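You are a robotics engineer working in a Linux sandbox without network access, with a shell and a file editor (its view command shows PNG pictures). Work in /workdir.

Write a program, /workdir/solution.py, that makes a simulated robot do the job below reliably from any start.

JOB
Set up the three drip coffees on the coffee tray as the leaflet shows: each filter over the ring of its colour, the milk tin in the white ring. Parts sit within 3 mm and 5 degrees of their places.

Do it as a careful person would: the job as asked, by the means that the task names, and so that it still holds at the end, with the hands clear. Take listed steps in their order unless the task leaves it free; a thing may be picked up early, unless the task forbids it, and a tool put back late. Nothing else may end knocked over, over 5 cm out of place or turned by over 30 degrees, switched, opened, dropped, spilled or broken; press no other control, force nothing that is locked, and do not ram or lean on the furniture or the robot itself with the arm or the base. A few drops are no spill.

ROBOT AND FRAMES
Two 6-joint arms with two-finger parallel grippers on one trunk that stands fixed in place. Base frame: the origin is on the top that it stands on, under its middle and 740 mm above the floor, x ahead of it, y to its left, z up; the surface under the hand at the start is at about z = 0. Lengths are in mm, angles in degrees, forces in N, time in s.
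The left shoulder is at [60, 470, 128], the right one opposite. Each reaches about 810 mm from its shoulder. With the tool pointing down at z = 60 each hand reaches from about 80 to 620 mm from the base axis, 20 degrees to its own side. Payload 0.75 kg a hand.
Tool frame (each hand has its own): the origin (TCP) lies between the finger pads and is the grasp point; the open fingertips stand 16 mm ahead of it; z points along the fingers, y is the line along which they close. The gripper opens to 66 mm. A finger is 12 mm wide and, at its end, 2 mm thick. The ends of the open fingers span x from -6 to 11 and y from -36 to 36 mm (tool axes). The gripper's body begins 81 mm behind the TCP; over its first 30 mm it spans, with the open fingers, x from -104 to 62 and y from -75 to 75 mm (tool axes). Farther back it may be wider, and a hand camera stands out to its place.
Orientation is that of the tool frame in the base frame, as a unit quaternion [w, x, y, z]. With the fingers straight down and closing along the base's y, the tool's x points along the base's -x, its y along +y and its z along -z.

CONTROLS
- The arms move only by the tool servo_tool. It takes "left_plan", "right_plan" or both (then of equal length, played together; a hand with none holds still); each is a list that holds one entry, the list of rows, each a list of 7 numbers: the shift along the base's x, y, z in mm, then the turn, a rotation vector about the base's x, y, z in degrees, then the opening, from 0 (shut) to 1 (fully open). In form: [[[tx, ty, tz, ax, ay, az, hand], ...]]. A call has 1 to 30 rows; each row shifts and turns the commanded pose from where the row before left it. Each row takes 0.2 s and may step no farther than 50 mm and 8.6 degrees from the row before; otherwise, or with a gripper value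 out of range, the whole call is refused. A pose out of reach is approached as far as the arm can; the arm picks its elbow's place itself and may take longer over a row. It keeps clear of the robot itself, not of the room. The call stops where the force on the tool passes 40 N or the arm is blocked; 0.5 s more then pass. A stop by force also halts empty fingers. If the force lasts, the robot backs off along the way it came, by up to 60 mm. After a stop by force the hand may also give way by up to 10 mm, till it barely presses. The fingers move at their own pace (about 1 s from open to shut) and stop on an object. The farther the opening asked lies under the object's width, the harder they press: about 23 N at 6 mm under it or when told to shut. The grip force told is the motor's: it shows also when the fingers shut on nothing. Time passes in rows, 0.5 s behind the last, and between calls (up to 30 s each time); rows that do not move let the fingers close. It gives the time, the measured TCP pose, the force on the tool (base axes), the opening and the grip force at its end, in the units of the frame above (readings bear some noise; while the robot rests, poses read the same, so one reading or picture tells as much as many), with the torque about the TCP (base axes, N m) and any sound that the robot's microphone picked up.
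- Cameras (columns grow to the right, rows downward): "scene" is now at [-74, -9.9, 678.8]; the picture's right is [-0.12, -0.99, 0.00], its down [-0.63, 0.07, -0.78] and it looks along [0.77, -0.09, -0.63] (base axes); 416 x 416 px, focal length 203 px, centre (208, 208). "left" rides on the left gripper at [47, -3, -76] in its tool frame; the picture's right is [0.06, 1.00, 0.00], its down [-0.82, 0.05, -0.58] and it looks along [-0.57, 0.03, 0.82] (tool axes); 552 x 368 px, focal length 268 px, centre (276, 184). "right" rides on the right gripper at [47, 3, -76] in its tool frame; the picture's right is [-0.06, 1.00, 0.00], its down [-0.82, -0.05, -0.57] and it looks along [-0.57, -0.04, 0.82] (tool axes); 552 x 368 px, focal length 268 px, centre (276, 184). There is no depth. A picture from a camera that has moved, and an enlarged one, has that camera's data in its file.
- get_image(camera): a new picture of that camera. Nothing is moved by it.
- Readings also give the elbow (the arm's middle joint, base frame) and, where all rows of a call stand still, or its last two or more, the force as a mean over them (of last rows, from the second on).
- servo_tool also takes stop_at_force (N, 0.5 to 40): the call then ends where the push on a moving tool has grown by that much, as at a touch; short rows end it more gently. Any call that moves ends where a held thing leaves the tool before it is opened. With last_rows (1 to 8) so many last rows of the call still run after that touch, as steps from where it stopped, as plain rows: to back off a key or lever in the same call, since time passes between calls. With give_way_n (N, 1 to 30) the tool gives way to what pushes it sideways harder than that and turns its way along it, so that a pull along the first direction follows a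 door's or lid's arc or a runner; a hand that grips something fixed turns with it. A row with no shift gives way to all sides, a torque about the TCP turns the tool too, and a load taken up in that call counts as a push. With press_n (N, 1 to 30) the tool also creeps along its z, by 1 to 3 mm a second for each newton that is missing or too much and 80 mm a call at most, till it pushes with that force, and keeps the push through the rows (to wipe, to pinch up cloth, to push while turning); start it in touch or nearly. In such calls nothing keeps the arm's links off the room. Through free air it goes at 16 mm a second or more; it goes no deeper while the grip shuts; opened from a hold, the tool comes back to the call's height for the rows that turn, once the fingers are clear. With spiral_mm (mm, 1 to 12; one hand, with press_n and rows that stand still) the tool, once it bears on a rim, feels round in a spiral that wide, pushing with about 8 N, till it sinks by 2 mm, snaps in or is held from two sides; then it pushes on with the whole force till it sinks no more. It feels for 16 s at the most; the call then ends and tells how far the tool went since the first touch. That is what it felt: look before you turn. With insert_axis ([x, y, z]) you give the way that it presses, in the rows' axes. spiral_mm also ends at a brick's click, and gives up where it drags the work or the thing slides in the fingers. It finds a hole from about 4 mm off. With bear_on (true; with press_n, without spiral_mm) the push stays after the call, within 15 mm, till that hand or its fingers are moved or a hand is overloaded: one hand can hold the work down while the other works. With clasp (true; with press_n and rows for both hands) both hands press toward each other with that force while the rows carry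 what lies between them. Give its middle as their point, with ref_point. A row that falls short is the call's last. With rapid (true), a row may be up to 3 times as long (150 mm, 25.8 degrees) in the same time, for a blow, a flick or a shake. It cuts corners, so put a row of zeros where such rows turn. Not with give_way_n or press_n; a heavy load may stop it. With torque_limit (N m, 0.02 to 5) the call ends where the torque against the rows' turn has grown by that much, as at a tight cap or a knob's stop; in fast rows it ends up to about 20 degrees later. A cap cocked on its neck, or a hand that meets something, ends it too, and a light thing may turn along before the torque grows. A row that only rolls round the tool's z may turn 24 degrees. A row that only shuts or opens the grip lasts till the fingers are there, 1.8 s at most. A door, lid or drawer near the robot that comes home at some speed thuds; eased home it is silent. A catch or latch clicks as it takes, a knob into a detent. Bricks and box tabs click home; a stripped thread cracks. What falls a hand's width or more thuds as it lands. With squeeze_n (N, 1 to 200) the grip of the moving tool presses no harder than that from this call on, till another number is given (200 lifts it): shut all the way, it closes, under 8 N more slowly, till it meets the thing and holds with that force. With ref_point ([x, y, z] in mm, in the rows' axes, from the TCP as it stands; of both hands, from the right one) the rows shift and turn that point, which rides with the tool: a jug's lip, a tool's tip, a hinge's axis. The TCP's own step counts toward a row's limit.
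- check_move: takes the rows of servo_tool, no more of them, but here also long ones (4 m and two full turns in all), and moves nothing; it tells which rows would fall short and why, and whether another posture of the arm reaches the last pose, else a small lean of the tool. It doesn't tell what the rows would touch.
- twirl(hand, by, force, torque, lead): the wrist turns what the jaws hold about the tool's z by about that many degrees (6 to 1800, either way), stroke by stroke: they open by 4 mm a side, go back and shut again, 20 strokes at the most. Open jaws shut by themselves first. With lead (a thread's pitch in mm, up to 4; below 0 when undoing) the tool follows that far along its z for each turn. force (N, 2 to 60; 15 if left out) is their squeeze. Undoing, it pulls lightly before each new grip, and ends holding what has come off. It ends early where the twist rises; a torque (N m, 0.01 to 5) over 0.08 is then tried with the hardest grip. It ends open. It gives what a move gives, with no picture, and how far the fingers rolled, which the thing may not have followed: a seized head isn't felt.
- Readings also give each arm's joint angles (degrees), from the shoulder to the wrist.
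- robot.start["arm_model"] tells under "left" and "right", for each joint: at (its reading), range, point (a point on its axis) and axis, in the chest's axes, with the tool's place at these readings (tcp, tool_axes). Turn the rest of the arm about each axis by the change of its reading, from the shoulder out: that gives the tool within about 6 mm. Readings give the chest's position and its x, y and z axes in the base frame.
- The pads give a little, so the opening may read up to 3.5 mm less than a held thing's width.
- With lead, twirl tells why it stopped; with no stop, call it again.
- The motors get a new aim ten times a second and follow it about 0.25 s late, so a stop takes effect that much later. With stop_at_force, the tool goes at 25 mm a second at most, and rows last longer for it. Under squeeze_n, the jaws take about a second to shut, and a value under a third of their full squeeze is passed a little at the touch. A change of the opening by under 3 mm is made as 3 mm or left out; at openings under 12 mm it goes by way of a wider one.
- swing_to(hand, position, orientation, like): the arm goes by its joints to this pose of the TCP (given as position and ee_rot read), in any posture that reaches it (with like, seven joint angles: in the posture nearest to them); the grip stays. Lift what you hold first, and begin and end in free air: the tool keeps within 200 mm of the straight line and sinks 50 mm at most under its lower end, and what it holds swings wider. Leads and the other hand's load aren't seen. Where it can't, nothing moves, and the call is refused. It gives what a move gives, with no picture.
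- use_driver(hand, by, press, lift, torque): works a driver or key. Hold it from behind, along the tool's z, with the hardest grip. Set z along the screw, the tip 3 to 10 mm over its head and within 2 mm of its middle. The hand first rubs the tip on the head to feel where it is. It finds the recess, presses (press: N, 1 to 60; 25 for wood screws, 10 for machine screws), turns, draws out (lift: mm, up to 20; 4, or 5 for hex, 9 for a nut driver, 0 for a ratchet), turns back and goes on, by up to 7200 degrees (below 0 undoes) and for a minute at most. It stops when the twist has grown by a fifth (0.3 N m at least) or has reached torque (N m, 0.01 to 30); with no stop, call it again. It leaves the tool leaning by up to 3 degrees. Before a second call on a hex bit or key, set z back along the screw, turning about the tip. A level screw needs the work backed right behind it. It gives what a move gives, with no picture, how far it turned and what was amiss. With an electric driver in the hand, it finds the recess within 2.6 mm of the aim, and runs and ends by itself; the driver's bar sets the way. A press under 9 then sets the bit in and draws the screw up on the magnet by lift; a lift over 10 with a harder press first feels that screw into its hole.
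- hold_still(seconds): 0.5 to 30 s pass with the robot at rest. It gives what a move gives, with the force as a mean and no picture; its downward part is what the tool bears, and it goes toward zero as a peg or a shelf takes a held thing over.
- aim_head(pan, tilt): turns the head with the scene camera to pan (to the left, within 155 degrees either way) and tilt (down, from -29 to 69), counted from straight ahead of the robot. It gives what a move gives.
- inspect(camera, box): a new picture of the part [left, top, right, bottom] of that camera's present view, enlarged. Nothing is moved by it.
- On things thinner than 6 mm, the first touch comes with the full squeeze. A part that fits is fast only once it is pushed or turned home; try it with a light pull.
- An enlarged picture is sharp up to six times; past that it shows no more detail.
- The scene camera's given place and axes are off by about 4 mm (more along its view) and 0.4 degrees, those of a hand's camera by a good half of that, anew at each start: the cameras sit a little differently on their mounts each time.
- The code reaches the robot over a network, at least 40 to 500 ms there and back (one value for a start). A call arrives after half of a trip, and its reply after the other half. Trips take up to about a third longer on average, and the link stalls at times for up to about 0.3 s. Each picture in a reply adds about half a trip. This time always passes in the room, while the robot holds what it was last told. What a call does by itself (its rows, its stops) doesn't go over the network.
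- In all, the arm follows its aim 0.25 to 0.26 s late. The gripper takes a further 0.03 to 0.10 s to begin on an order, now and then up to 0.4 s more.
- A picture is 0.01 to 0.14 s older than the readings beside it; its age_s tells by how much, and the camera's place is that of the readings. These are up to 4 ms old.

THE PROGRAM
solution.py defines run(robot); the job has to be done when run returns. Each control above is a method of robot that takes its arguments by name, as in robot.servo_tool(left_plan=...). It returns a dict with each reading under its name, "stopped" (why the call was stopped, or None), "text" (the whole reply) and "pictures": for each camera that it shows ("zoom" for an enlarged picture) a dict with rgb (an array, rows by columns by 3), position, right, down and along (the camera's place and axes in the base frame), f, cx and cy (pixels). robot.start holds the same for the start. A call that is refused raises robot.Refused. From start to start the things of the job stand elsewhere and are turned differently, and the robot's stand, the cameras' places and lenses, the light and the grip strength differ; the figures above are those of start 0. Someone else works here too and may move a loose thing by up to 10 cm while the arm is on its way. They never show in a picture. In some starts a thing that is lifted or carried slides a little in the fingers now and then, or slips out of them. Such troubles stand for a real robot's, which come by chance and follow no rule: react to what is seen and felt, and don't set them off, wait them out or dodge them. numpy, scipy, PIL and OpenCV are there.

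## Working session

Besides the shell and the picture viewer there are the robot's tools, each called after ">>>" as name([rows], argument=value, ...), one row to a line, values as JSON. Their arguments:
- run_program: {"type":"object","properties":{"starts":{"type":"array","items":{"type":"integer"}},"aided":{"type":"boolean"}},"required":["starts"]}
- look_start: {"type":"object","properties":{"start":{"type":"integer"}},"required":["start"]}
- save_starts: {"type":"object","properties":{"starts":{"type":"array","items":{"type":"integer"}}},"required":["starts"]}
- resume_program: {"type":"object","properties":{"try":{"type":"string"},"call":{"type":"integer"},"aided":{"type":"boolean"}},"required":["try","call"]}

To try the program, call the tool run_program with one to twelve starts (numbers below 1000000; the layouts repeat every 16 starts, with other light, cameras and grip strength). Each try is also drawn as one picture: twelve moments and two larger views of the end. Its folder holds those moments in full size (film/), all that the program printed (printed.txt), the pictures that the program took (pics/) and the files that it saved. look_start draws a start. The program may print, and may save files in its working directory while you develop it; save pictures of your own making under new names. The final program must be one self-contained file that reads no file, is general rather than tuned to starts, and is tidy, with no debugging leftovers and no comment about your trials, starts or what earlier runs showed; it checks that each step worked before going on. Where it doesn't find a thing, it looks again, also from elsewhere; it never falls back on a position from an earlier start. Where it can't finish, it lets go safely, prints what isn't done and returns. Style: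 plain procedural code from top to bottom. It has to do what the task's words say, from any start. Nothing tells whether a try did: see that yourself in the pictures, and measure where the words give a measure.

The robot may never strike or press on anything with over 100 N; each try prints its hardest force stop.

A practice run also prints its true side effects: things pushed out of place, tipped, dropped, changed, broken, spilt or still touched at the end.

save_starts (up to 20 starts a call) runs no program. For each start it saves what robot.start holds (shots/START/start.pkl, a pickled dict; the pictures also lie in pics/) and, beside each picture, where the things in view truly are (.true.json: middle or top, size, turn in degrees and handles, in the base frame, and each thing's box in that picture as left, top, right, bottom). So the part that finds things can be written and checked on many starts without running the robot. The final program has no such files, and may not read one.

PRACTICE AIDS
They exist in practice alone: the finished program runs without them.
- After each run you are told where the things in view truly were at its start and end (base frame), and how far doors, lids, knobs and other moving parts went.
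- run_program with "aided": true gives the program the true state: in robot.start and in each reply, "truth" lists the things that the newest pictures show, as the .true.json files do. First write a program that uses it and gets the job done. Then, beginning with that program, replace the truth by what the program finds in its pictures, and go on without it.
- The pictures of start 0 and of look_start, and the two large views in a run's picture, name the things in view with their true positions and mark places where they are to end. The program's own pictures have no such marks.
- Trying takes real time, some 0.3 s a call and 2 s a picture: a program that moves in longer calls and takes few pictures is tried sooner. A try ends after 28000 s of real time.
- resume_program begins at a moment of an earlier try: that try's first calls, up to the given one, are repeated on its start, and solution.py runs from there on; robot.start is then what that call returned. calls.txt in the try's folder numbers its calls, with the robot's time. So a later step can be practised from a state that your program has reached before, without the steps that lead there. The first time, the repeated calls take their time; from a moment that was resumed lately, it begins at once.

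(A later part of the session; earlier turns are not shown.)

```bash
cd /workdir; wc -l src/*.py; cat dev/build.sh; cat dev/x_log.py; cat dev/lib.py
```

```text
   17 src/a_head.py
  150 src/b_shapes.py
  198 src/c_vision.py
  116 src/d_arm.py
  307 src/e_survey.py
  438 src/f_plan.py
  162 src/g_motion.py
  149 src/h_look.py
  193 src/i_job.py
 1730 total
#!/bin/bash
# dev/build.sh [extra files]: solution.py = src parts + extras
cd /workdir
cat src/[a-y]_*.py "$@" > solution.py
python3 -m py_compile solution.py && echo built $(wc -l < solution.py) lines


# ======== dev logging
import pickle as _pk, time as _tm, traceback as _tb, copy as _cp
_LOG=[]; _SNAP={}; _TXT=[]; _S={'n':0,'truth':[], 't0':_tm.process_time()}
def note(*a):
    _TXT.append('%3d '%_S['n']+' '.join(str(x) for x in a))
def _strip(r): return dict(r,pictures={k:{a:b for a,b in p.items() if a!='rgb'} for k,p in r.get('pictures',{}).items()})
class _Rec:
    def __init__(s,robot):
        s.r=robot; s.start=robot.start; s.Refused=robot.Refused; _LOG.append(('start',{},_strip(robot.start)))
    def __getattr__(s,name):
        f=getattr(s.r,name)
        def g(**kw):
            _S['n']+=1
            r=f(**kw); _LOG.append((name,kw,_strip(r)))
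            if r.get('stopped'): note('STOPPED',name,r['stopped'])
            if 'time' in r: _S['time']=r['time']
            for k in r:
                if 'sound' in k or 'hear' in k: note('SOUND',r[k])
            return r
        return g
def _nm(p): return p['kind']+':'+str(p['colour'] or '')
_look0,_do0,_run0,_reach0,_res0,_follow0=look,do_move,run,reach_for,resurvey,follow
def look(robot,world,arm,watched=None,*a,**k):
    np.set_printoptions(precision=1,suppress=True,linewidth=200)
    _SNAP[_S['n']+1]=_cp.deepcopy(({k:v for k,v in world.items() if k!='head'},arm,watched,a))
    p0=pose_of(arm); h0=arm.get('hold'); w0=None if watched is None else dict(watched)
    f=_look0(robot,world,arm,watched,*a,**k); d=twist_between(p0,pose_of(arm)); t='   look f%.2f d%s %s'%(f,d[:3],d[3:]/DEG)
    if arm['held']: d=twist_between(h0,arm['hold']); t+=' held %.2f %s %s w%.1f'%(arm['held']['share'],d[:3],d[3:]/DEG,arm['width'])
    if watched is not None: d=twist_between((w0['p'],w0['R']),(watched['p'],watched['R'])); t+=' %s %.2f/%d %s %s'%(watched['kind'],watched.get('share',0),watched.get('count',0),d[:3],d[3:]/DEG)
    note(t); return f
def reach_for(robot,arm,pose,tol):
    n=_S['n']; r=_reach0(robot,arm,pose,tol); note('   reach',r,_S['n']-n,pose_of(arm)[0]-pose[0]); return r
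def follow(robot,arm,corners,in_free_air=True):
    r=_follow0(robot,arm,corners,in_free_air)
    if not in_free_air or not r: note('   follow',r,pose_of(arm)[0]-corners[-1][0])
    return r
def resurvey(robot,world,*a,**k):
    old=[(p,p['p'].copy()) for p in world['parts']]; r=_res0(robot,world,*a,**k)
    note('RESURVEY gone',[(_nm(p),q.round().tolist()) for p,q in old if not any(p is o for o in world['parts'])],'new',[(_nm(p),p['p'].round().tolist()) for p in world['parts'] if not any(p is o for o,_ in old)],'missing',missing_parts(world)); return r
def do_move(robot,world,m):
    _S['world']=world; p,g,h=m['part'],m['goal'],m['hand']
    note('MOVE t%.0f'%_S.get('time',0),_nm(p),p['p'].round(),'->',g.get('ring') or g['p'].round(),h,'lean %.0f take %.0f put %.0f cost %.0f'%(m['lean']/DEG,(m['take']-heading_of(h,p['p']))/DEG,(m['put']-heading_of(h,g['p']))/DEG,m['cost']))
    t=_do0(robot,world,m)
    if t: note('TROUBLE',t)
    elif p.get('ring'): note('   ok off',(p['p']-world['rings'][p['ring']]['p']).round(1),'yaw %.1f'%((yaw_of(p['R'])-yaw_of(world['tray']['R']))/DEG%180-90) if p['kind']=='chamber' else '')
    return t
def run(robot):
    try: _run0(_Rec(robot))
    except Exception: note(_tb.format_exc()); print(_tb.format_exc()[-600:])
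    note('END cpu %.0f'%(_tm.process_time()-_S['t0']))
    if not getattr(robot,'replay',0):
        open('notes.txt','w').write('\n'.join(_TXT)+'\n'); _pk.dump((_LOG,_SNAP,{k:v for k,v in _S.get('world',{}).get('head',{}).items() if k in('p','R','f','centre')}),open('log.pkl','wb'))
import glob,pickle,sys,json
sys.path.insert(0,'/workdir/dev')
for _f in sorted(glob.glob('/workdir/src/[a-y]_*.py')): exec(compile(open(_f).read(),_f,'exec'))
np.set_printoptions(precision=2,suppress=True,linewidth=200)
def truth_parts(things):
    out=[]
    for t in things:
        n=t['name']; c=np.array(t['centre'])
        if 'tray' in n:
            for col,dx,dy in (('white',1,1),('teal',1,-1),('gold',-1,1),('red',-1,-1)):
                out.append(new_part('ring',col,[c[0]+52*dx,c[1]+52*dy,22]))
            continue
        kind=[k for k in ('glass','tin','plate','chamber','disc','lid') if k in n.split()]
        if not kind: continue
        kind=kind[0]; col=n.split()[0] if kind in('plate','chamber','lid') else None
        p=new_part(kind,col,c-[0,0,HEIGHT[kind]/2],about_z(t['yaw']*DEG)); p['tilt']=t['tilt']; p['handles']=True
        out.append(p)
    return out
def draw(view,parts,scale=2,only=None,col=(255,0,255)):
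    im=cv2.resize(view['rgb'][:,:,::-1],None,fx=scale,fy=scale,interpolation=cv2.INTER_CUBIC)
    for part in (only or parts):
        P,T=visible_outline(view,part,parts)
        for u in project(view,P):
            x,y=np.rint((u+.5)*scale-.5).astype(int); im[y:y+1+(scale>1),x:x+1+(scale>1)]=col
    return im
def mat(q): return Rotation.from_quat([q[1],q[2],q[3],q[0]]).as_matrix()
def shade(view,im,D=300):
    h,w=view['rgb'].shape[:2]; uu,vv=np.meshgrid(np.arange(w),np.arange(h))
    d=np.c_[(uu.ravel()-view['centre'][0])/view['f'],(vv.ravel()-view['centre'][1])/view['f'],np.ones(h*w)]@view['R'].T
    m=hidden_by_blocks(view['p']+D*d,view['p'],view['blocks']).reshape(h,w).astype(np.uint8)
    m=cv2.resize(m,im.shape[1::-1],interpolation=cv2.INTER_NEAREST)
    cv2.drawContours(im,cv2.findContours(m,cv2.RETR_LIST,cv2.CHAIN_APPROX_NONE)[0],-1,(0,255,0),1); return im
```

```bash
cd /workdir; cat src/a_head.py src/b_shapes.py src/c_vision.py src/d_arm.py
```

```text
"""Sets up three drip coffees on the coffee tray, in the order of the leaflet.

Every part is a turned shape of known profile. Its outline is fitted to the edges in
the head camera's enlarged pictures and in the hand cameras' pictures. The same fits
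tell where a hand truly is and how a part sits in the fingers.
Lengths are in mm; angles are in radians unless a name or a comment says degrees.
"""
import itertools

import cv2
import numpy as np
from scipy.spatial import ConvexHull
from scipy.spatial.transform import Rotation

UP = np.array([0.0, 0.0, 1.0])
DEG = np.pi / 180

# ---------------------------------------------------------------- the parts

# Profiles as (radius, height). "solid" is the cut through the material, "rims" are the
# circles that show as edges, and "walls" are the faces that show as side outlines.
SHAPES = {
    "glass": {
        "solid": [(0, 0), (24.8, 0), (29, 80), (26, 80), (21.8, 10), (0, 10)],
        "rims": [(29, 80), (26, 80), (24.7, 1.5), (21.8, 10)],
        "walls": [(24.8, 1.5, 28.9, 80)]},
    "tin": {
        "solid": [(0, 0), (25, 0), (25, 52), (0, 52)],
        "rims": [(24.8, 51.7), (24.8, 48), (24.8, 41), (24.8, 11), (24.8, 4)],
        "walls": [(24.7, 2, 24.7, 50)]},
    "plate": {
        "solid": [(0, 0), (23.3, 0), (23.3, 6.5), (40, 6.5), (40, 8), (28, 8.5), (28, 17),
                  (25.3, 17), (25.3, 8.5), (0, 8.5)],
        "rims": [(40, 7.9), (27.9, 16.9), (25.3, 16.8), (28, 8.7)],
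        "walls": []},
    "chamber": {
        "solid": [(0, 0), (23.4, 0), (23.4, 11), (28.4, 16), (28.4, 62), (26, 62), (26, 22),
                  (0, 22)],
        "rims": [(28.5, 62), (26.1, 62), (28.3, 15.8), (23.4, 1.7)],
        "walls": [(28.3, 16, 28.3, 62)]},
    "disc": {
        "solid": [(0, 0), (24, 0), (24, 3), (3, 3), (3, 16), (6.4, 16), (6.4, 32), (0, 32)],
        "rims": [(24.1, 3), (5.6, 32), (6.4, 16.3)],
        "walls": [(6.4, 16, 6.4, 31), (2.9, 3, 2.9, 16)]},
    "lid": {
        "solid": [(0, 0), (24.3, 0), (24.3, 6), (29.8, 6), (29.8, 7.5), (20, 12), (7.5, 14.5),
                  (7.5, 29), (0, 29)],
        "rims": [(29.7, 7.4), (7.2, 28.6), (7.6, 14.6)],
        "walls": [(7.5, 15, 7.5, 28)]},
    "handle": {
        "solid": [(0, 28), (5.3, 28), (5.3, 40), (0, 40)],
        "rims": [(4.8, 39.5)],
        "walls": [(5.3, 29, 5.3, 39)]},
    "ring": {
        "solid": [(26.2, 0), (31.2, 0), (31.2, 12), (26.2, 12)],
        "rims": [(31.2, 12), (26.1, 10.9), (31.1, 0.1), (26.2, 0)],
        "walls": []},
}
HANDLE_HEIGHT = 50.0
GRID = 4


def solid_map(profile):
    """The profile as a bitmap over (height, radius), a little shrunk."""
    bitmap = np.zeros((100 * GRID, 100 * GRID), np.uint8)
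    cv2.fillPoly(bitmap, [np.int32(np.array(profile) * GRID + [0, 4 * GRID])], 1)
    return cv2.erode(bitmap, np.ones((5, 5), np.uint8)) > 0


SOLIDS = {kind: solid_map(shape["solid"]) for kind, shape in SHAPES.items()}
HEIGHT = {kind: max(z for _, z in shape["solid"]) for kind, shape in SHAPES.items()}
RADIUS = {kind: max(r for r, _ in shape["solid"]) for kind, shape in SHAPES.items()}


def turn(vector):
    return Rotation.from_rotvec(vector).as_matrix()


def turn_of(matrix):
    return Rotation.from_matrix(matrix).as_rotvec()


def about_z(angle):
    c, s = np.cos(angle), np.sin(angle)
    return np.array([[c, -s, 0], [s, c, 0], [0, 0, 1.0]])


def about_y(angle):
    c, s = np.cos(angle), np.sin(angle)
    return np.array([[c, 0, s], [0, 1.0, 0], [-s, 0, c]])


def unit(vectors):
    return vectors / np.maximum(np.linalg.norm(vectors, axis=-1, keepdims=True), 1e-9)


def new_part(kind, colour, position, rotation=None):
    """A part's place "p" is the middle of its underside, and "R" holds its axes."""
    return {"kind": kind, "colour": colour, "p": np.array(position, float),
            "R": np.eye(3) if rotation is None else np.array(rotation, float)}


def pieces_of(part):
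    """The turned shapes that make up a part, each as (kind, origin, axes)."""
    pieces = [(part["kind"], part["p"], part["R"])] if part["kind"] in SHAPES else []
    if part["kind"] == "chamber" and part.get("handles"):
        hub = part["p"] + HANDLE_HEIGHT * part["R"][:, 2]
        pieces += [("handle", hub, part["R"] @ about_y(side * np.pi / 2)) for side in (1, -1)]
    return pieces


def outline(part, eye, spacing):
    """Points and tangents of all the edges of a part, as seen from the eye."""
    points, tangents = [], []
    for start, end in part.get("lines", []):
        count = max(2, int(np.linalg.norm(end - start) / spacing))
        line = start + np.outer((np.arange(count) + 0.5) / count, end - start)
        points.append(line @ part["R"].T + part["p"])
        tangents.append(np.tile(part["R"] @ unit(end - start), (count, 1)))
    for kind, origin, axes in pieces_of(part):
        ex, ey, ez = (eye - origin) @ axes
        own_points, own_tangents = [], []
        for r, z in SHAPES[kind]["rims"]:
            a = np.linspace(0, 2 * np.pi, max(8, int(2 * np.pi * r / spacing)), endpoint=False)
            own_points.append(np.c_[r * np.cos(a), r * np.sin(a), np.full(len(a), z)])
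            own_tangents.append(np.c_[-np.sin(a), np.cos(a), np.zeros(len(a))])
        for r0, z0, r1, z1 in SHAPES[kind]["walls"]:
            cosine = (r0 + (r1 - r0) / (z1 - z0) * (ez - z0)) / max(np.hypot(ex, ey), 1e-6)
            if abs(cosine) > 0.9:
                continue
            count = max(2, int((z1 - z0) / spacing))
            for side in (1, -1):
                a = np.arctan2(ey, ex) + side * np.arccos(cosine)
                foot = np.array([r0 * np.cos(a), r0 * np.sin(a), z0])
                run = np.array([r1 * np.cos(a), r1 * np.sin(a), z1]) - foot
                own_points.append(foot + np.outer((np.arange(count) + 0.5) / count, run))
                own_tangents.append(np.tile(unit(run), (count, 1)))
        points.append(np.vstack(own_points) @ axes.T + origin)
        tangents.append(np.vstack(own_tangents) @ axes.T)
    return np.vstack(points), np.vstack(tangents)


def hidden_by_parts(points, eye, parts):
    """Which of the points an opaque part hides from the eye."""
    hidden = np.zeros(len(points), bool)
    rays = unit(eye - points)
    for part in parts:
        if part["kind"] == "glass":
            continue
        for kind, origin, axes in pieces_of(part):
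            size = np.hypot(RADIUS[kind], HEIGHT[kind] / 2)
            to_middle = origin + axes[:, 2] * HEIGHT[kind] / 2 - points
            along = np.sum(to_middle * rays, 1)
            half = np.sqrt(np.maximum(size ** 2 - np.sum(to_middle ** 2, 1) + along ** 2, 0))
            near = np.flatnonzero((half > 0) & (along + half > 1) & ~hidden)
            if not len(near):
                continue
            first = np.maximum(along - half, 0.5)[near, None]
            steps = first + np.linspace(0, 1, 90) * ((along + half)[near, None] - first)
            local = (((points[near] - origin) @ axes)[:, None]
                     + steps[..., None] * (rays[near] @ axes)[:, None])
            column = np.minimum(np.hypot(local[..., 0], local[..., 1]), 99) * GRID
            row = np.clip(local[..., 2] + 4, 0, 99) * GRID
            hidden[near] = SOLIDS[kind][row.astype(int), column.astype(int)].any(1)
    return hidden


# ---------------------------------------------------------------- pictures and edge fits

def view_of(picture):
    """A picture made ready for edge searches. The columns of "R" are the camera's axes."""
    left, _, right = np.linalg.svd(np.array([picture[k] for k in ("right", "down", "along")]).T)
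    rgb = picture["rgb"]
    tones = cv2.GaussianBlur(rgb.astype(np.float32), (0, 0), 0.6)
    return {"rgb": rgb, "tones": tones, "p": np.array(picture["position"], float),
            "R": left @ right, "f": picture["f"], "blocks": [],
            "centre": np.array([picture["cx"], picture["cy"]]) - 0.5}


def project(view, points):
    local = (np.asarray(points, float) - view["p"]) @ view["R"]
    return view["centre"] + view["f"] * local[..., :2] / np.maximum(local[..., 2:], 1.0)


def inside(view, pixels, margin):
    height, width = view["rgb"].shape[:2]
    return ((pixels >= margin).all(-1) & (pixels[..., 0] < width - 1 - margin)
            & (pixels[..., 1] < height - 1 - margin))


def hidden_by_robot(view, points):
    """Which points lie behind one of the view's convex blocks, given in the camera's frame."""
    points = (points - view["p"]) @ view["R"]
    hidden = np.zeros(len(points), bool)
    for planes in view["blocks"]:
        start = points @ planes[:, :3].T + planes[:, 3]
        change = planes[:, 3] - start
        crossing = -start / np.where(np.abs(change) < 1e-9, 1e-9, change)
        enter = np.where(change < 0, crossing, 0).max(1)
        leave = np.where(change >= 0, crossing, 1).min(1)
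        hidden |= np.maximum(enter, 0) < np.minimum(leave, 1)
    return hidden


def visible_outline(view, part, parts, spacing=None):
    """The part's edge points that this view can show, with their tangents."""
    if spacing is None:
        spacing = np.clip(4 * np.linalg.norm(part["p"] - view["p"]) / view["f"], 1.5, 6)
    points, tangents = outline(part, view["p"], spacing)
    keep = inside(view, project(view, points), 3) & ((points - view["p"]) @ view["R"][:, 2] > 20)
    points, tangents = points[keep], tangents[keep]
    keep = ~hidden_by_robot(view, points)
    points, tangents = points[keep], tangents[keep]
    others = [other for other in parts if other is not part]
    keep = ~hidden_by_parts(points, view["p"], [part] + others)
    return points[keep], tangents[keep]


def pixels_and_normals(view, points, tangents):
    pixels = project(view, points)
    along = unit(project(view, points + 0.1 * tangents) - pixels)
    return pixels, np.stack([-along[..., 1], along[..., 0]], -1)


def nearest_edges(view, pixels, normals, reach):
    """For each pixel, the offset along its normal to the likeliest edge, and its strength."""
    count = int(2 * np.ceil(reach)) + 3
    offsets = np.arange(-count, count + 1) * 0.5
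    tones = 0
    for shift in (-1.5, 0, 1.5):
        line = (pixels + shift * normals[:, ::-1] * [1, -1])[:, None] \
            + offsets[:, None] * normals[:, None]
        tones = tones + cv2.remap(view["tones"], np.float32(line), None, cv2.INTER_LINEAR,
                                  borderMode=cv2.BORDER_REPLICATE) / 3
    slope = np.linalg.norm(tones[:, 2:] - tones[:, :-2], axis=2)
    slope *= 100 / (tones.mean((1, 2))[:, None] + 60)
    before, here, after = slope[:, :-2], slope[:, 1:-1], slope[:, 2:]
    offsets = offsets[2:-2]
    merit = np.where((here > before) & (here >= after), here / (here + 8), 0)
    merit = merit * np.exp(-(offsets / reach) ** 2)
    best = np.arange(len(pixels)), merit.argmax(1)
    bend = np.minimum(before[best] - 2 * here[best] + after[best], -1e-6)
    offset = offsets[best[1]] + np.clip(0.25 * (before[best] - after[best]) / bend, -0.3, 0.3)
    return offset, np.where(merit[best] > 0, here[best] ** 2 / (here[best] ** 2 + 12), 0)


def shift_body(body, twist, pivot):
    """Shifts a part or a view by twist[:3] and turns it about the pivot by twist[3:]."""
    rotation = turn(twist[3:])
    body["p"] = pivot + rotation @ (body["p"] - pivot) + twist[:3]
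    body["R"] = rotation @ body["R"]


def cross_matrix(v):
    return np.array([[0, -v[2], v[1]], [v[2], 0, -v[0]], [-v[1], v[0], 0]])


def loose(bodies, shift, degrees, pivot):
    """One unknown of a fit: bodies that move as one, and how far they may be off."""
    spread = np.r_[np.broadcast_to(shift, 3), np.broadcast_to(degrees, 3) * DEG]
    return {"bodies": bodies, "pivot": np.array(pivot, float), "twist": np.zeros(6),
            "prior": np.diag(1 / spread ** 2)}


def fit(sightings, unknowns, parts, reaches=(5, 3, 2, 1.5, 1.5)):
    """Moves the unknowns until the outlines of the (view, part) sightings lie on edges.

    Returns, for each sighting, the share of its outline that found an edge and the
    number of its points. Each unknown gets "evidence", what the edges tell about it.
    """
    size = 6 * len(unknowns)
    local = []
    for round_number, reach in enumerate(reaches):
        if round_number in (0, 2):
            local = [visible_outline(view, part, parts) for view, part in sightings]
            local = [((points - part["p"]) @ part["R"], tangents @ part["R"])
                     for (points, tangents), (_, part) in zip(local, sightings)]
        rows, misses, weights, support = [np.zeros((0, size))], [[]], [[]], []
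        for (view, part), (points, tangents) in zip(sightings, local):
            if len(points) < 4:
                support.append((0.0, 0))
                continue
            points, tangents = points @ part["R"].T + part["p"], tangents @ part["R"].T
            pixels, normals = pixels_and_normals(view, points, tangents)
            miss, strength = nearest_edges(view, pixels, normals, reach)
            support.append((np.mean(strength * (np.abs(miss) < 1.0)), len(points)))
            depth = (points - view["p"]) @ view["R"][:, 2]
            outward = np.sum(normals * (pixels - view["centre"]), 1)
            slope = np.c_[view["f"] * normals, -outward] @ view["R"].T / depth[:, None]
            row = np.zeros((len(points), size))
            for k, unknown in enumerate(unknowns):
                sign = (any(body is part for body in unknown["bodies"])
                        - any(body is view for body in unknown["bodies"]))
                if sign:
                    arm = points - unknown["pivot"] - unknown["twist"][:3]
                    row[:, 6 * k:6 * k + 6] = sign * np.c_[slope, np.cross(arm, slope)]
            rows.append(row)
            misses.append(miss)
            weights.append(strength)
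        rows, misses, weights = np.vstack(rows), np.hstack(misses), np.hstack(weights)
        prior = np.zeros((size, size))
        for k, unknown in enumerate(unknowns):
            prior[6 * k:6 * k + 6, 6 * k:6 * k + 6] = unknown["prior"]
        so_far = np.hstack([unknown["twist"] for unknown in unknowns])
        step = np.zeros(size)
        for _ in range(4):
            weight = weights / (1 + ((misses - rows @ step) / (0.4 * reach)) ** 2) ** 2
            evidence = rows.T @ (rows * weight[:, None])
            step = np.linalg.solve(evidence + prior, rows.T @ (weight * misses) - prior @ so_far)
        for k, unknown in enumerate(unknowns):
            own = slice(6 * k, 6 * k + 6)
            for body in unknown["bodies"]:
                shift_body(body, step[own], unknown["pivot"] + unknown["twist"][:3])
            unknown["twist"] = unknown["twist"] + step[own]
            spread = np.linalg.inv(evidence + prior)[own, own]
            unknown["spread"] = spread
    return support


def edge_maps(view, blur):
    """For eight directions, how clearly an edge with that normal lies at each pixel."""
    key = ("maps", blur)
    if key not in view:
        tones = 100 * np.log(view["tones"] + 60)
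        gx, gy = cv2.Sobel(tones, cv2.CV_32F, 1, 0) / 8, cv2.Sobel(tones, cv2.CV_32F, 0, 1) / 8
        xx, xy, yy = (gx * gx).sum(2), (gx * gy).sum(2), (gy * gy).sum(2)
        maps = []
        for angle in np.arange(8) * np.pi / 8:
            c, s = np.float32(np.cos(angle)), np.float32(np.sin(angle))
            power = np.maximum(c * c * xx + 2 * c * s * xy + s * s * yy, 0)
            clear = cv2.GaussianBlur(power / (xx + yy + 8) * (power / (xx + yy + 1e-3)) ** 2,
                                     (0, 0), blur)
            maps.append(clear - 0.7 * cv2.blur(clear, (21, 21)))
        view[key] = np.pad(np.array(maps), ((0, 0), (1, 1), (1, 1)))
    return view[key]


def edge_score(view, pixels, normals, blur):
    """The mean edge clarity over the last axis of an array of pixels."""
    maps = edge_maps(view, blur)
    direction = np.rint(np.arctan2(normals[..., 1], normals[..., 0]) * 8 / np.pi).astype(int) % 8
    column = np.clip(pixels[..., 0] + 1.5, 0, maps.shape[2] - 1).astype(int)
    row = np.clip(pixels[..., 1] + 1.5, 0, maps.shape[1] - 1).astype(int)
    return maps[direction, row, column].mean(-1)


def best_twist(view, points, tangents, twists, pivot, blur=1.0):
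    """Of many small motions of an outline, the one that lays it best on the edges."""
    pick = slice(None, None, len(points) // 250 + 1)
    points, tangents = points[pick], tangents[pick]
    _, normals = pixels_and_normals(view, points, tangents)
    scores = []
    for chunk in np.array_split(twists, len(twists) // 2000 + 1):
        moved = (points - pivot) @ turn(chunk[:, 3:]).transpose(0, 2, 1) + pivot
        scores.append(edge_score(view, project(view, moved + chunk[:, None, :3]), normals, blur))
    scores = np.hstack(scores)
    return twists[scores.argmax()], scores.max()


def twist_grid(*axes):
    """All sums of steps along the given (twist of one step, steps to either side) axes."""
    counts = np.array(list(itertools.product(*[range(-n, n + 1) for _, n in axes])))
    return counts @ np.array([step for step, _ in axes], float)


# ---------------------------------------------------------------- the arm's geometry

HANDS = ("left", "right")
SHOULDER = {"left": np.array([60.0, 470, 128]), "right": np.array([60.0, -470, 128])}
UPPER_ARM, FOREARM, WRIST = 305.9, 300.0, 199.8
ELBOW_OFFSET = 11.31 * DEG
LOWEST = np.array([-170, -95, 13, -120, 14, -160]) * DEG
HIGHEST = np.array([170, 66, 165, 120, 120, 160]) * DEG
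FULL_OPENING = 66.0
HOME = {"left": np.array([300.0, 430, 300]), "right": np.array([300.0, -470, 300])}


def pointing(azimuth, lean):
    """The tool's axes with the fingers leaning from straight down toward the azimuth."""
    return about_z(azimuth) @ about_y(np.pi - lean)


def forward(hand, q):
    """The tool's position and axes, and each joint's axis and a point on it."""
    heading = about_z(q[0])
    elbow = SHOULDER[hand] + heading @ about_y(q[1] + ELBOW_OFFSET)[:, 2] * UPPER_ARM
    forearm = heading @ about_y(q[1] + q[2])
    wrist = elbow + forearm[:, 2] * FOREARM
    rolled = forearm @ about_z(q[3])
    axes = rolled @ about_y(q[4]) @ about_z(q[5])
    joint_axes = np.array([UP, heading[:, 1], heading[:, 1], forearm[:, 2], rolled[:, 1], axes[:, 2]])
    joint_points = np.array([SHOULDER[hand], SHOULDER[hand], elbow, wrist, wrist, wrist])
    return wrist + axes[:, 2] * WRIST, axes, joint_axes, joint_points


def inverse(hand, position, axes):
    """The joint angles for a pose of the tool, and the reach that is left over."""
    wrist = position - WRIST * axes[:, 2] - SHOULDER[hand]
    heading, out = np.arctan2(wrist[1], wrist[0]), np.hypot(wrist[0], wrist[1])
    span = np.hypot(out, wrist[2])
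    cosine = (span ** 2 - UPPER_ARM ** 2 - FOREARM ** 2) / (2 * UPPER_ARM * FOREARM)
    bend = np.arccos(np.clip(cosine, -1, 1))
    raised = np.arctan2(out, wrist[2]) - np.arctan2(FOREARM * np.sin(bend),
                                                    UPPER_ARM + FOREARM * np.cos(bend))
    m = (about_z(heading) @ about_y(raised + bend)).T @ axes
    q = [heading, raised - ELBOW_OFFSET, bend + ELBOW_OFFSET, np.arctan2(m[1, 2], m[0, 2]),
         np.arccos(np.clip(m[2, 2], -1, 1)), np.arctan2(m[2, 1], -m[2, 0])]
    return np.array(q), UPPER_ARM + FOREARM - span


def reach_left(hand, pose):
    """How much farther the arm could stretch at this pose; below zero if it can't take it."""
    q, left_over = inverse(hand, *pose)
    return left_over if (q > LOWEST).all() and (q < HIGHEST).all() else min(left_over, -1)


def gravity_torques(hand, q):
    """What the arm's weight asks of each joint, in N m."""
    _, axes, joint_axes, points = forward(hand, q)
    masses = [((points[1] + points[2]) / 2, 0.8), ((points[2] + points[3]) / 2, 0.75),
              (points[3] + 70 * axes[:, 2], 0.8)]
    return np.array([sum(mass * np.cross(UP, middle - points[joint]) @ joint_axes[joint]
                         for middle, mass in masses[first:]) * 9.81e-3
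                     for joint, first in enumerate((0, 0, 1, 2, 2, 2))])


def slab(*levels):
    """The corners of a convex block from levels (z, x from, x to, y from, y to)."""
    return np.array([[x, y, z] for z, x0, x1, y0, y1 in levels
                     for x in (x0, x1) for y in (y0, y1)], float)


def planes_of(corners):
    return np.unique(np.round(ConvexHull(corners).equations, 5), axis=0)


def skin_of(corners, spacing):
    """Points on the side faces and the two ends of a slab."""
    levels = corners.reshape(-1, 2, 2, 3)
    points = []
    for upper, lower in zip(levels, levels[1:]):
        count = int(np.abs(upper - lower).max() / spacing) + 2
        for share in np.linspace(0, 1, count):
            low, high = (upper + share * (lower - upper))[[0, 1], [0, 1]]
            xs, ys = (np.linspace(low[k], high[k], int((high - low)[k] / spacing) + 2) for k in (0, 1))
            points += [[x, y, low[2]] for x in xs for y in ys
                       if share in (0, 1) or x in xs[[0, -1]] or y in ys[[0, -1]]]
    return np.array(points)


# The gripper in its tool frame. The finger is given with its pad at y = 0.
FINGER = slab((16.5, -3, 7.5, 0, 2.5), (-15, -14, 19, 0, 14), (-46, -26, 30, 0, 22),
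              (-70, -20, 24, 0, 22))
GRIPPER = [slab((-68, -22, 22, -77, 77), (-95, -22, 22, -77, 77)),
           slab((-92, -46, 22, -22, 22), (-215, -46, 32, -32, 32)),
           slab((-85, -128, -45, -28, 28), (-132, -128, -45, -28, 28)),
           slab((-71, 20, 50, -12, 12), (-83, 20, 60, -12, 12), (-93, 20, 60, -12, 12))]
FINGER_PLANES = planes_of(FINGER)
GRIPPER_PLANES = [planes_of(corners) for corners in GRIPPER]
FINGER_SKIN = np.vstack([skin_of(FINGER[:8], 6), skin_of(FINGER[4:], 16)])
GRIPPER_SKIN = np.vstack([skin_of(corners, 20) for corners in GRIPPER])
PAD = np.array([[x, 0, 16.5 - depth] for depth in np.arange(0, 20, 0.5)
                for x in np.linspace(-3 - depth / 3, 7.5 + depth / 3, int(21 + depth * 4 / 3))])
# The edges of the open fingers that the hand's camera sees against the background.
FINGER_LINES = np.array([[[7.1, -33, 16.7], [-2.7, -33, 16.3]], [[-3.4, -33, 7.6], [-11.6, -33, -40.5]],
                         [[8.4, -40.3, 10.2], [19.5, -37, -21.9]], [[7.1, 33, 16.7], [-2.8, 33, 16.4]],
                         [[-3.4, 33, 7.6], [-11.6, 33, -40.5]], [[8.3, 40.6, 10.5], [17.4, 38.7, -16.6]]])


def placed_planes(planes, position, axes, margin=0):
    normals = planes[:, :3] @ axes.T
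    return np.c_[normals, planes[:, 3] - normals @ position - margin]


def gripper_blocks(pose, opening, margin, with_body):
    """The gripper as convex blocks in the base frame, to tell what it hides."""
    finger = FINGER_PLANES - np.outer(FINGER_PLANES[:, 1] * opening / 2, [0, 0, 0, 1])
    blocks = [finger, finger * [1, -1, 1, 1]] + (GRIPPER_PLANES if with_body else [])
    return [placed_planes(planes, *pose, margin) for planes in blocks]
```

```bash
cd /workdir; cat src/e_survey.py
```

```text
# ---------------------------------------------------------------- finding things

COLOURS = ("teal", "gold", "red")
HUES = {"red": 0, "gold": 45, "teal": 182}
PAINTED = {"plate": (34, 8), "chamber": (28.4, 52), "lid": (21, 12), "ring": (28.7, 12),
           "disc": (14, 3), "tin": (14, 52), "glass": (27, 45)}
COUNT = {"tin": 1, "glass": 3, "plate": 3, "chamber": 3, "disc": 3, "lid": 3}
FOOT = 24.0
MAT_FROM, MAT_TO, MAT_TOP = np.array([-139.5, -399]), np.array([178.5, 399]), 8.0
TRAY_HALF, TRAY_TOP, RING_OFFSET = 102.5, 22.0, 52.0
WORK_AREA = np.array([[270.0, -600], [720, 430]])


def stitched(whole, tiles):
    """Enlarged pictures of one view as one picture, each as bright as the whole view."""
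    f = tiles[0]["f"]
    corner = np.min([[-tile["cx"], -tile["cy"]] for tile in tiles], 0)
    size = np.max([tile["rgb"].shape[1::-1] - np.array([tile["cx"], tile["cy"]])
                   for tile in tiles], 0) - corner
    size = tuple(int(side) for side in size)
    total, weights = 0, 1e-6
    for tile in tiles:
        height, width = tile["rgb"].shape[:2]
        scale = f / whole["f"]
        left, top = np.rint([whole["cx"] - tile["cx"] / scale, whole["cy"] - tile["cy"] / scale])
        crop = whole["rgb"][int(top):int(top + height / scale), int(left):int(left + width / scale)]
        levels = np.linspace(5, 95, 5)
        toned = np.interp(tile["rgb"], np.r_[0, np.percentile(tile["rgb"], levels), 256],
                          np.r_[0, np.percentile(crop, levels), 256]).astype(np.float32)
        rows, columns = np.arange(height), np.arange(width)
        feather = np.outer(np.minimum(rows, rows[::-1]) + 0.1,
                           np.minimum(columns, columns[::-1]) + 0.1).astype(np.float32)
        shift = np.c_[np.eye(2), -np.array([tile["cx"], tile["cy"]]) - corner]
        weight = cv2.warpAffine(feather, shift, size)[..., None]
        total = total + weight * cv2.warpAffine(toned, shift, size, borderMode=cv2.BORDER_REPLICATE)
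        weights = weights + weight
    return dict(tiles[0], rgb=np.uint8(np.minimum(total / weights + 0.5, 255)),
                cx=-corner[0], cy=-corner[1])


def head_tiles(robot, world, corners, side):
    """Enlarged pictures from the head that hold all the given points, each so many pixels wide."""
    pixels = project(world["head"], corners)
    low, high = pixels.min(0), pixels.max(0)
    counts = np.ceil((high - low) / (side - 2)).astype(int)
    stride = np.minimum(side - 2, (high - low - side).clip(0) / np.maximum(counts - 1, 1))
    last = np.array(world["head"]["rgb"].shape[1::-1]) - side
    tiles = []
    for cell in np.ndindex(*counts):
        first = (low + high - side) / 2 + stride * (np.array(cell) - (counts - 1) / 2)
        left, top = (int(v) for v in np.clip(first, 0, last))
        reply = robot.inspect(camera="scene", box=[left, top, left + side, top + side])
        tiles.append(reply["pictures"]["zoom"])
    return tiles


def head_view(world, picture):
    return dict(view_of(picture), p=world["head"]["p"], R=world["head"]["R"])


def box_corners(low, high):
    return np.array(list(itertools.product(*zip(low, high))), float)


def tints_of(view, part, parts):
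    """How strongly the part's painted face shows each of the colours."""
    r, z = PAINTED[part["kind"]]
    a = np.linspace(0, 2 * np.pi, 40, endpoint=False)
    points = np.c_[r * np.cos(a), r * np.sin(a), np.full(40, z)] @ part["R"].T + part["p"]
    points = points[inside(view, project(view, points), 1)]
    points = points[~hidden_by_robot(view, points)]
    points = points[~hidden_by_parts(points, view["p"], [part] + parts)]
    if len(points) < 3:
        return dict.fromkeys(HUES, 0)
    column, row = np.rint(project(view, points)).astype(int).T
    hue, saturation, _ = cv2.cvtColor(view["tones"][row, column][None], cv2.COLOR_RGB2HSV)[0].T
    apart = {colour: (hue - middle + 180) % 360 - 180 for colour, middle in HUES.items()}
    return {colour: np.percentile(saturation * np.exp(-(apart[colour] / 30) ** 2), 60)
            for colour in HUES}


def paint_of(view, part, parts):
    """The part's colour, or None if it is grey or clear."""
    tints = tints_of(view, part, parts)
    colour = max(tints, key=tints.get)
    return colour if tints[colour] > 0.3 else None


def beyond_mat(mat, places):
    """For each place (x, y), the way to it from the nearest point of the mat."""
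    local = (places - mat["p"][:2]) @ mat["R"][:2, :2]
    return (local - np.clip(local, MAT_FROM, MAT_TO)) @ mat["R"][:2, :2].T


def depth_in_mat(mat, place):
    """How far inside the mat's edge a place lies; less than zero outside."""
    local = (place[:2] - mat["p"][:2]) @ mat["R"][:2, :2]
    return min((local - MAT_FROM).min(), (MAT_TO - local).min())


def resting(mat, places):
    """How an upright part rests at each place: on the mat, off it, or tipped over its edge."""
    beyond = beyond_mat(mat, places)
    gap = np.linalg.norm(beyond, axis=1)
    tilt = np.where((gap > 0) & (gap < FOOT), np.arcsin(MAT_TOP / (FOOT + gap)), 0)
    height = np.where(gap > 0, FOOT * np.sin(tilt), MAT_TOP)
    hinge = unit(np.c_[-beyond[:, 1], beyond[:, 0], np.zeros(len(gap))])
    return np.c_[places, height], turn(hinge * tilt[:, None])


def scan(view, kind, area, poses_at, parts, step=2.0):
    """How well a part's outline fits at each place of a grid over the area."""
    xs, ys = np.arange(area[0][0], area[1][0], step), np.arange(area[0][1], area[1][1], step)
    grid = np.stack(np.meshgrid(xs, ys, indexing="ij"), -1)
    scores = np.zeros(grid.shape[:2], np.float32)
    span = int(70 / step)
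    for i, j in itertools.product(range(0, len(xs), span), range(0, len(ys), span)):
        block = grid[i:i + span, j:j + span]
        positions, rotations = poses_at(block.reshape(-1, 2))
        sample = new_part(kind, None, positions.mean(0), rotations[len(rotations) // 2])
        points, tangents = outline(sample, view["p"], 4.0)
        seen = ~hidden_by_parts(points, view["p"], [sample] + parts)
        if seen.sum() < 10:
            continue
        _, normals = pixels_and_normals(view, points[seen], tangents[seen])
        local = (points[seen] - sample["p"]) @ sample["R"]
        pixels = project(view, local @ rotations.transpose(0, 2, 1) + positions[:, None])
        scores[i:i + span, j:j + span] = edge_score(view, pixels, normals, 1.5).reshape(
            block.shape[:2])
    return grid, scores


def peaks(grid, scores, count):
    """The places of the best local maxima."""
    top = np.argwhere((scores == cv2.dilate(scores, np.ones((11, 11)))) & (scores > 0))
    top = top[np.argsort(-scores[tuple(top.T)])[:count]]
    return grid[tuple(top.T)]


def rests_level(world, part):
    depth = depth_in_mat(world["mat"], part["p"])
    return part["R"][2, 2] > np.cos(4 * DEG) and (depth > 4 or depth < -FOOT - 3)


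def freedom(world, part):
    """The unknown for a part at rest: it keeps its height and stays level where it must."""
    if rests_level(world, part):
        return loose([part], [5, 5, 0.2], [0.1, 0.1, 3], part["p"])
    return loose([part], [5, 5, 1.5], [4, 4, 3], part["p"])


def tilts_and_shifts(shift, shifts, degrees, tilts):
    steps = np.diag([shift, shift, 0, degrees * DEG, degrees * DEG, 0])
    return twist_grid((steps[0], shifts), (steps[1], shifts), (steps[3], tilts), (steps[4], tilts))


def settle(view, world, part, parts):
    """Fits a part that was roughly found, and returns the share of its outline that fits."""
    if not rests_level(world, part):
        points, tangents = visible_outline(view, part, parts)
        if len(points) > 10:
            pivot = points.mean(0)
            twist, _ = best_twist(view, points, tangents, tilts_and_shifts(1.5, 2, 3, 4), pivot)
            shift_body(part, twist, pivot)
    share, count = fit([(view, part)], [freedom(world, part)], parts, (4, 3, 2, 1.5))[0]
    return share * min(1, count / 40)


def turn_handles(view, part, parts):
    """Turns a chamber about its axis till its black handles lie where the picture shows them."""
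    part["handles"] = False
    angles = np.arange(0, 180, 2) * DEG
    knob = np.array([[side * out, across, HANDLE_HEIGHT + up] for side in (1, -1)
                     for out in (31, 35, 39) for across, up in ((0, 5), (4, 2), (-4, 2), (0, -2))])
    points = np.vstack([knob @ (part["R"] @ about_z(angle)).T + part["p"] for angle in angles])
    pixels = project(view, points)
    seen = (inside(view, pixels, 1) & ~hidden_by_parts(points, view["p"], [part] + parts)
            & ~hidden_by_robot(view, points))
    if seen.mean() < 0.3:
        return
    column, row = np.rint(pixels[seen]).astype(int).T
    tones = view["tones"][row, column]
    light = np.percentile(tones.max(1), 70)
    black = np.exp(-(np.ptp(tones, axis=1) / (0.12 * light)) ** 2 - (tones.max(1) / (0.6 * light)) ** 2)
    votes = np.zeros(len(points))
    votes[seen] = black - 0.15
    votes = votes.reshape(len(angles), -1).sum(1)
    votes = sum(np.roll(votes, shift) for shift in range(-3, 4))
    part["R"], part["handles"] = part["R"] @ about_z(angles[votes.argmax()]), True


def middle_of(part):
    return part["p"] + part["R"][:, 2] * HEIGHT[part["kind"]] / 2


def claims_same_place(view, part, other):
    """Whether two finds overlap in the room, or show as one thing in the picture."""
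    if np.linalg.norm((middle_of(part) - middle_of(other))[:2]) < 40:
        return True
    tops = [each["p"] + each["R"][:, 2] * SHAPES[each["kind"]]["rims"][0][1] for each in (part, other)]
    rays = unit(np.array(tops) - view["p"])
    return np.linalg.norm(rays[0] - rays[1]) * np.linalg.norm(tops[0] - view["p"]) < 14


def find_parts(view, world, wanted, area, known):
    """Finds upright parts, given as (kind, colour), that are not among the known ones."""
    wanted, found, candidates = list(wanted), [], []
    for kind in {kind for kind, _ in wanted}:
        grid, scores = scan(view, kind, area, lambda places: resting(world["mat"], places), known)
        guesses = [new_part(kind, None, position, rotation)
                   for position, rotation in zip(*resting(world["mat"], peaks(grid, scores, 40)))]
        candidates += [part for part in guesses
                       if not any(claims_same_place(view, part, other) for other in known)][:14]
    stale = candidates
    while wanted and candidates:
        for part in stale:
            part["share"] = settle(view, world, part, known + found)
            part["colour"] = paint_of(view, part, known + found)
            if part["kind"] == "glass" and part["colour"] == "teal":
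                part["colour"], part["share"] = None, 0.8 * part["share"]
        fitting = [part for part in candidates if (part["kind"], part["colour"]) in wanted]
        best = max(fitting, key=lambda part: part["share"], default=None)
        if best is None or best["share"] < 0.42:
            break
        found.append(best)
        wanted.remove((best["kind"], best["colour"]))
        candidates = [part for part in candidates if not claims_same_place(view, part, best)
                      and any(part["kind"] == kind for kind, _ in wanted)]
        stale = [part for part in candidates if np.linalg.norm(part["p"] - best["p"]) < 130]
    for part in found:
        if part["kind"] == "chamber":
            turn_handles(view, part, [other for other in known + found if other is not part])
    return found


def level_at(height):
    return lambda places: (np.c_[places, np.full(len(places), height)],
                           np.tile(np.eye(3), (len(places), 1, 1)))


def find_rings(view, parts):
    """The tray's four rings by colour, and the tray's middle and axes; None if unclear."""
    grid, scores = scan(view, "ring", [[330, -330], [660, 280]], level_at(TRAY_TOP), parts)
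    corners = box_corners([-RING_OFFSET] * 2, [RING_OFFSET] * 2)
    best = (-np.inf,)
    for yaw in np.arange(-45, 45, 1.5) * DEG:
        offsets = corners @ about_z(yaw)[:2, :2].T
        total = sum(cv2.warpAffine(scores, np.c_[np.eye(2), -offset[::-1] / 2], scores.shape[::-1])
                    for offset in offsets)
        best = max(best, (total.max(), yaw, total.argmax()))
    tray = new_part("tray", None, [*grid.reshape(-1, 2)[best[2]], TRAY_TOP], about_z(best[1]))
    rings = [new_part("ring", None, tray["p"] + tray["R"][:, :2] @ corner) for corner in corners]
    body = loose(rings + [tray], [5, 5, 0.1], [0.05, 0.05, 3], tray["p"])
    support = fit([(view, ring) for ring in rings], [body], parts, (5, 4, 3, 2))
    if np.mean([share for share, _ in support]) < 0.35:
        return None
    tints = [tints_of(view, ring, parts) for ring in rings]
    colours = max(itertools.permutations(COLOURS + ("white",)),
                  key=lambda order: sum(tint.get(colour, 0) for tint, colour in zip(tints, order)))
    for ring, colour in zip(rings, colours):
        ring["colour"] = colour
    return dict(zip(colours, rings)), tray


def find_mat(view, tray):
    """The mat, which lies under the tray."""
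    mat = new_part("mat", None, [*tray["p"][:2], MAT_TOP], tray["R"])
    corners = np.c_[box_corners(MAT_FROM, MAT_TO), np.zeros(4)]
    mat["lines"] = corners[[[0, 1], [1, 3], [3, 2], [2, 0]]]
    steps = np.diag([1, 1, 0, 0, 0, 0.25 * DEG])
    twists = twist_grid((steps[0], 8), (steps[1], 8), (steps[5], 8))
    twist, _ = best_twist(view, *visible_outline(view, mat, []), twists, mat["p"], 1.5)
    shift_body(mat, twist, mat["p"])
    return mat


def find_leaflet(whole):
    """The leaflet's stand as a block, found by the outline of its foot."""
    foot = new_part("stand", None, [200, -30, 0])
    corners = np.c_[box_corners([-95, -210], [95, 210]), np.zeros(4)]
    foot["lines"] = corners[[[0, 1], [1, 3], [3, 2], [2, 0]]]
    steps = np.diag([3, 3, 0, 0, 0, 1.5 * DEG])
    twists = twist_grid((steps[0], 12), (steps[1], 55), (steps[5], 8))
    twist, _ = best_twist(whole, *visible_outline(whole, foot, []), twists, foot["p"])
    shift_body(foot, twist, foot["p"])
    wedge = slab((0, -100, 105, -215, 215), (272, -75, -40, -215, 215))
    return placed_planes(planes_of(wedge), foot["p"], foot["R"])


def refine_head(view, world, with_mat):
    """Corrects the head camera's height and tilt, by the things that lie level."""
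    fixed = list(world["rings"].values()) + [world["mat"]] * with_mat
    unknowns = [loose([view], [0.1, 0.1, 6], [0.5, 0.5, 0.01], world["tray"]["p"]),
                loose(list(world["rings"].values()) + [world["tray"]], [5, 5, 0.05],
                      [0.02, 0.02, 2], world["tray"]["p"]),
                loose([world["mat"]], [5, 5, 0.05], [0.02, 0.02, 2], world["mat"]["p"])]
    unknowns += [freedom(world, part) for part in world["parts"]]
    fit([(view, part) for part in fixed + world["parts"]], unknowns, world["parts"],
        (5, 4, 3, 2, 2, 1.5, 1.5))
    world["head"].update(p=view["p"], R=view["R"])


def all_wanted():
    return [(kind, colour) for kind, count in COUNT.items()
            for colour in (COLOURS if kind in ("plate", "chamber", "lid") else [None] * count)]
```

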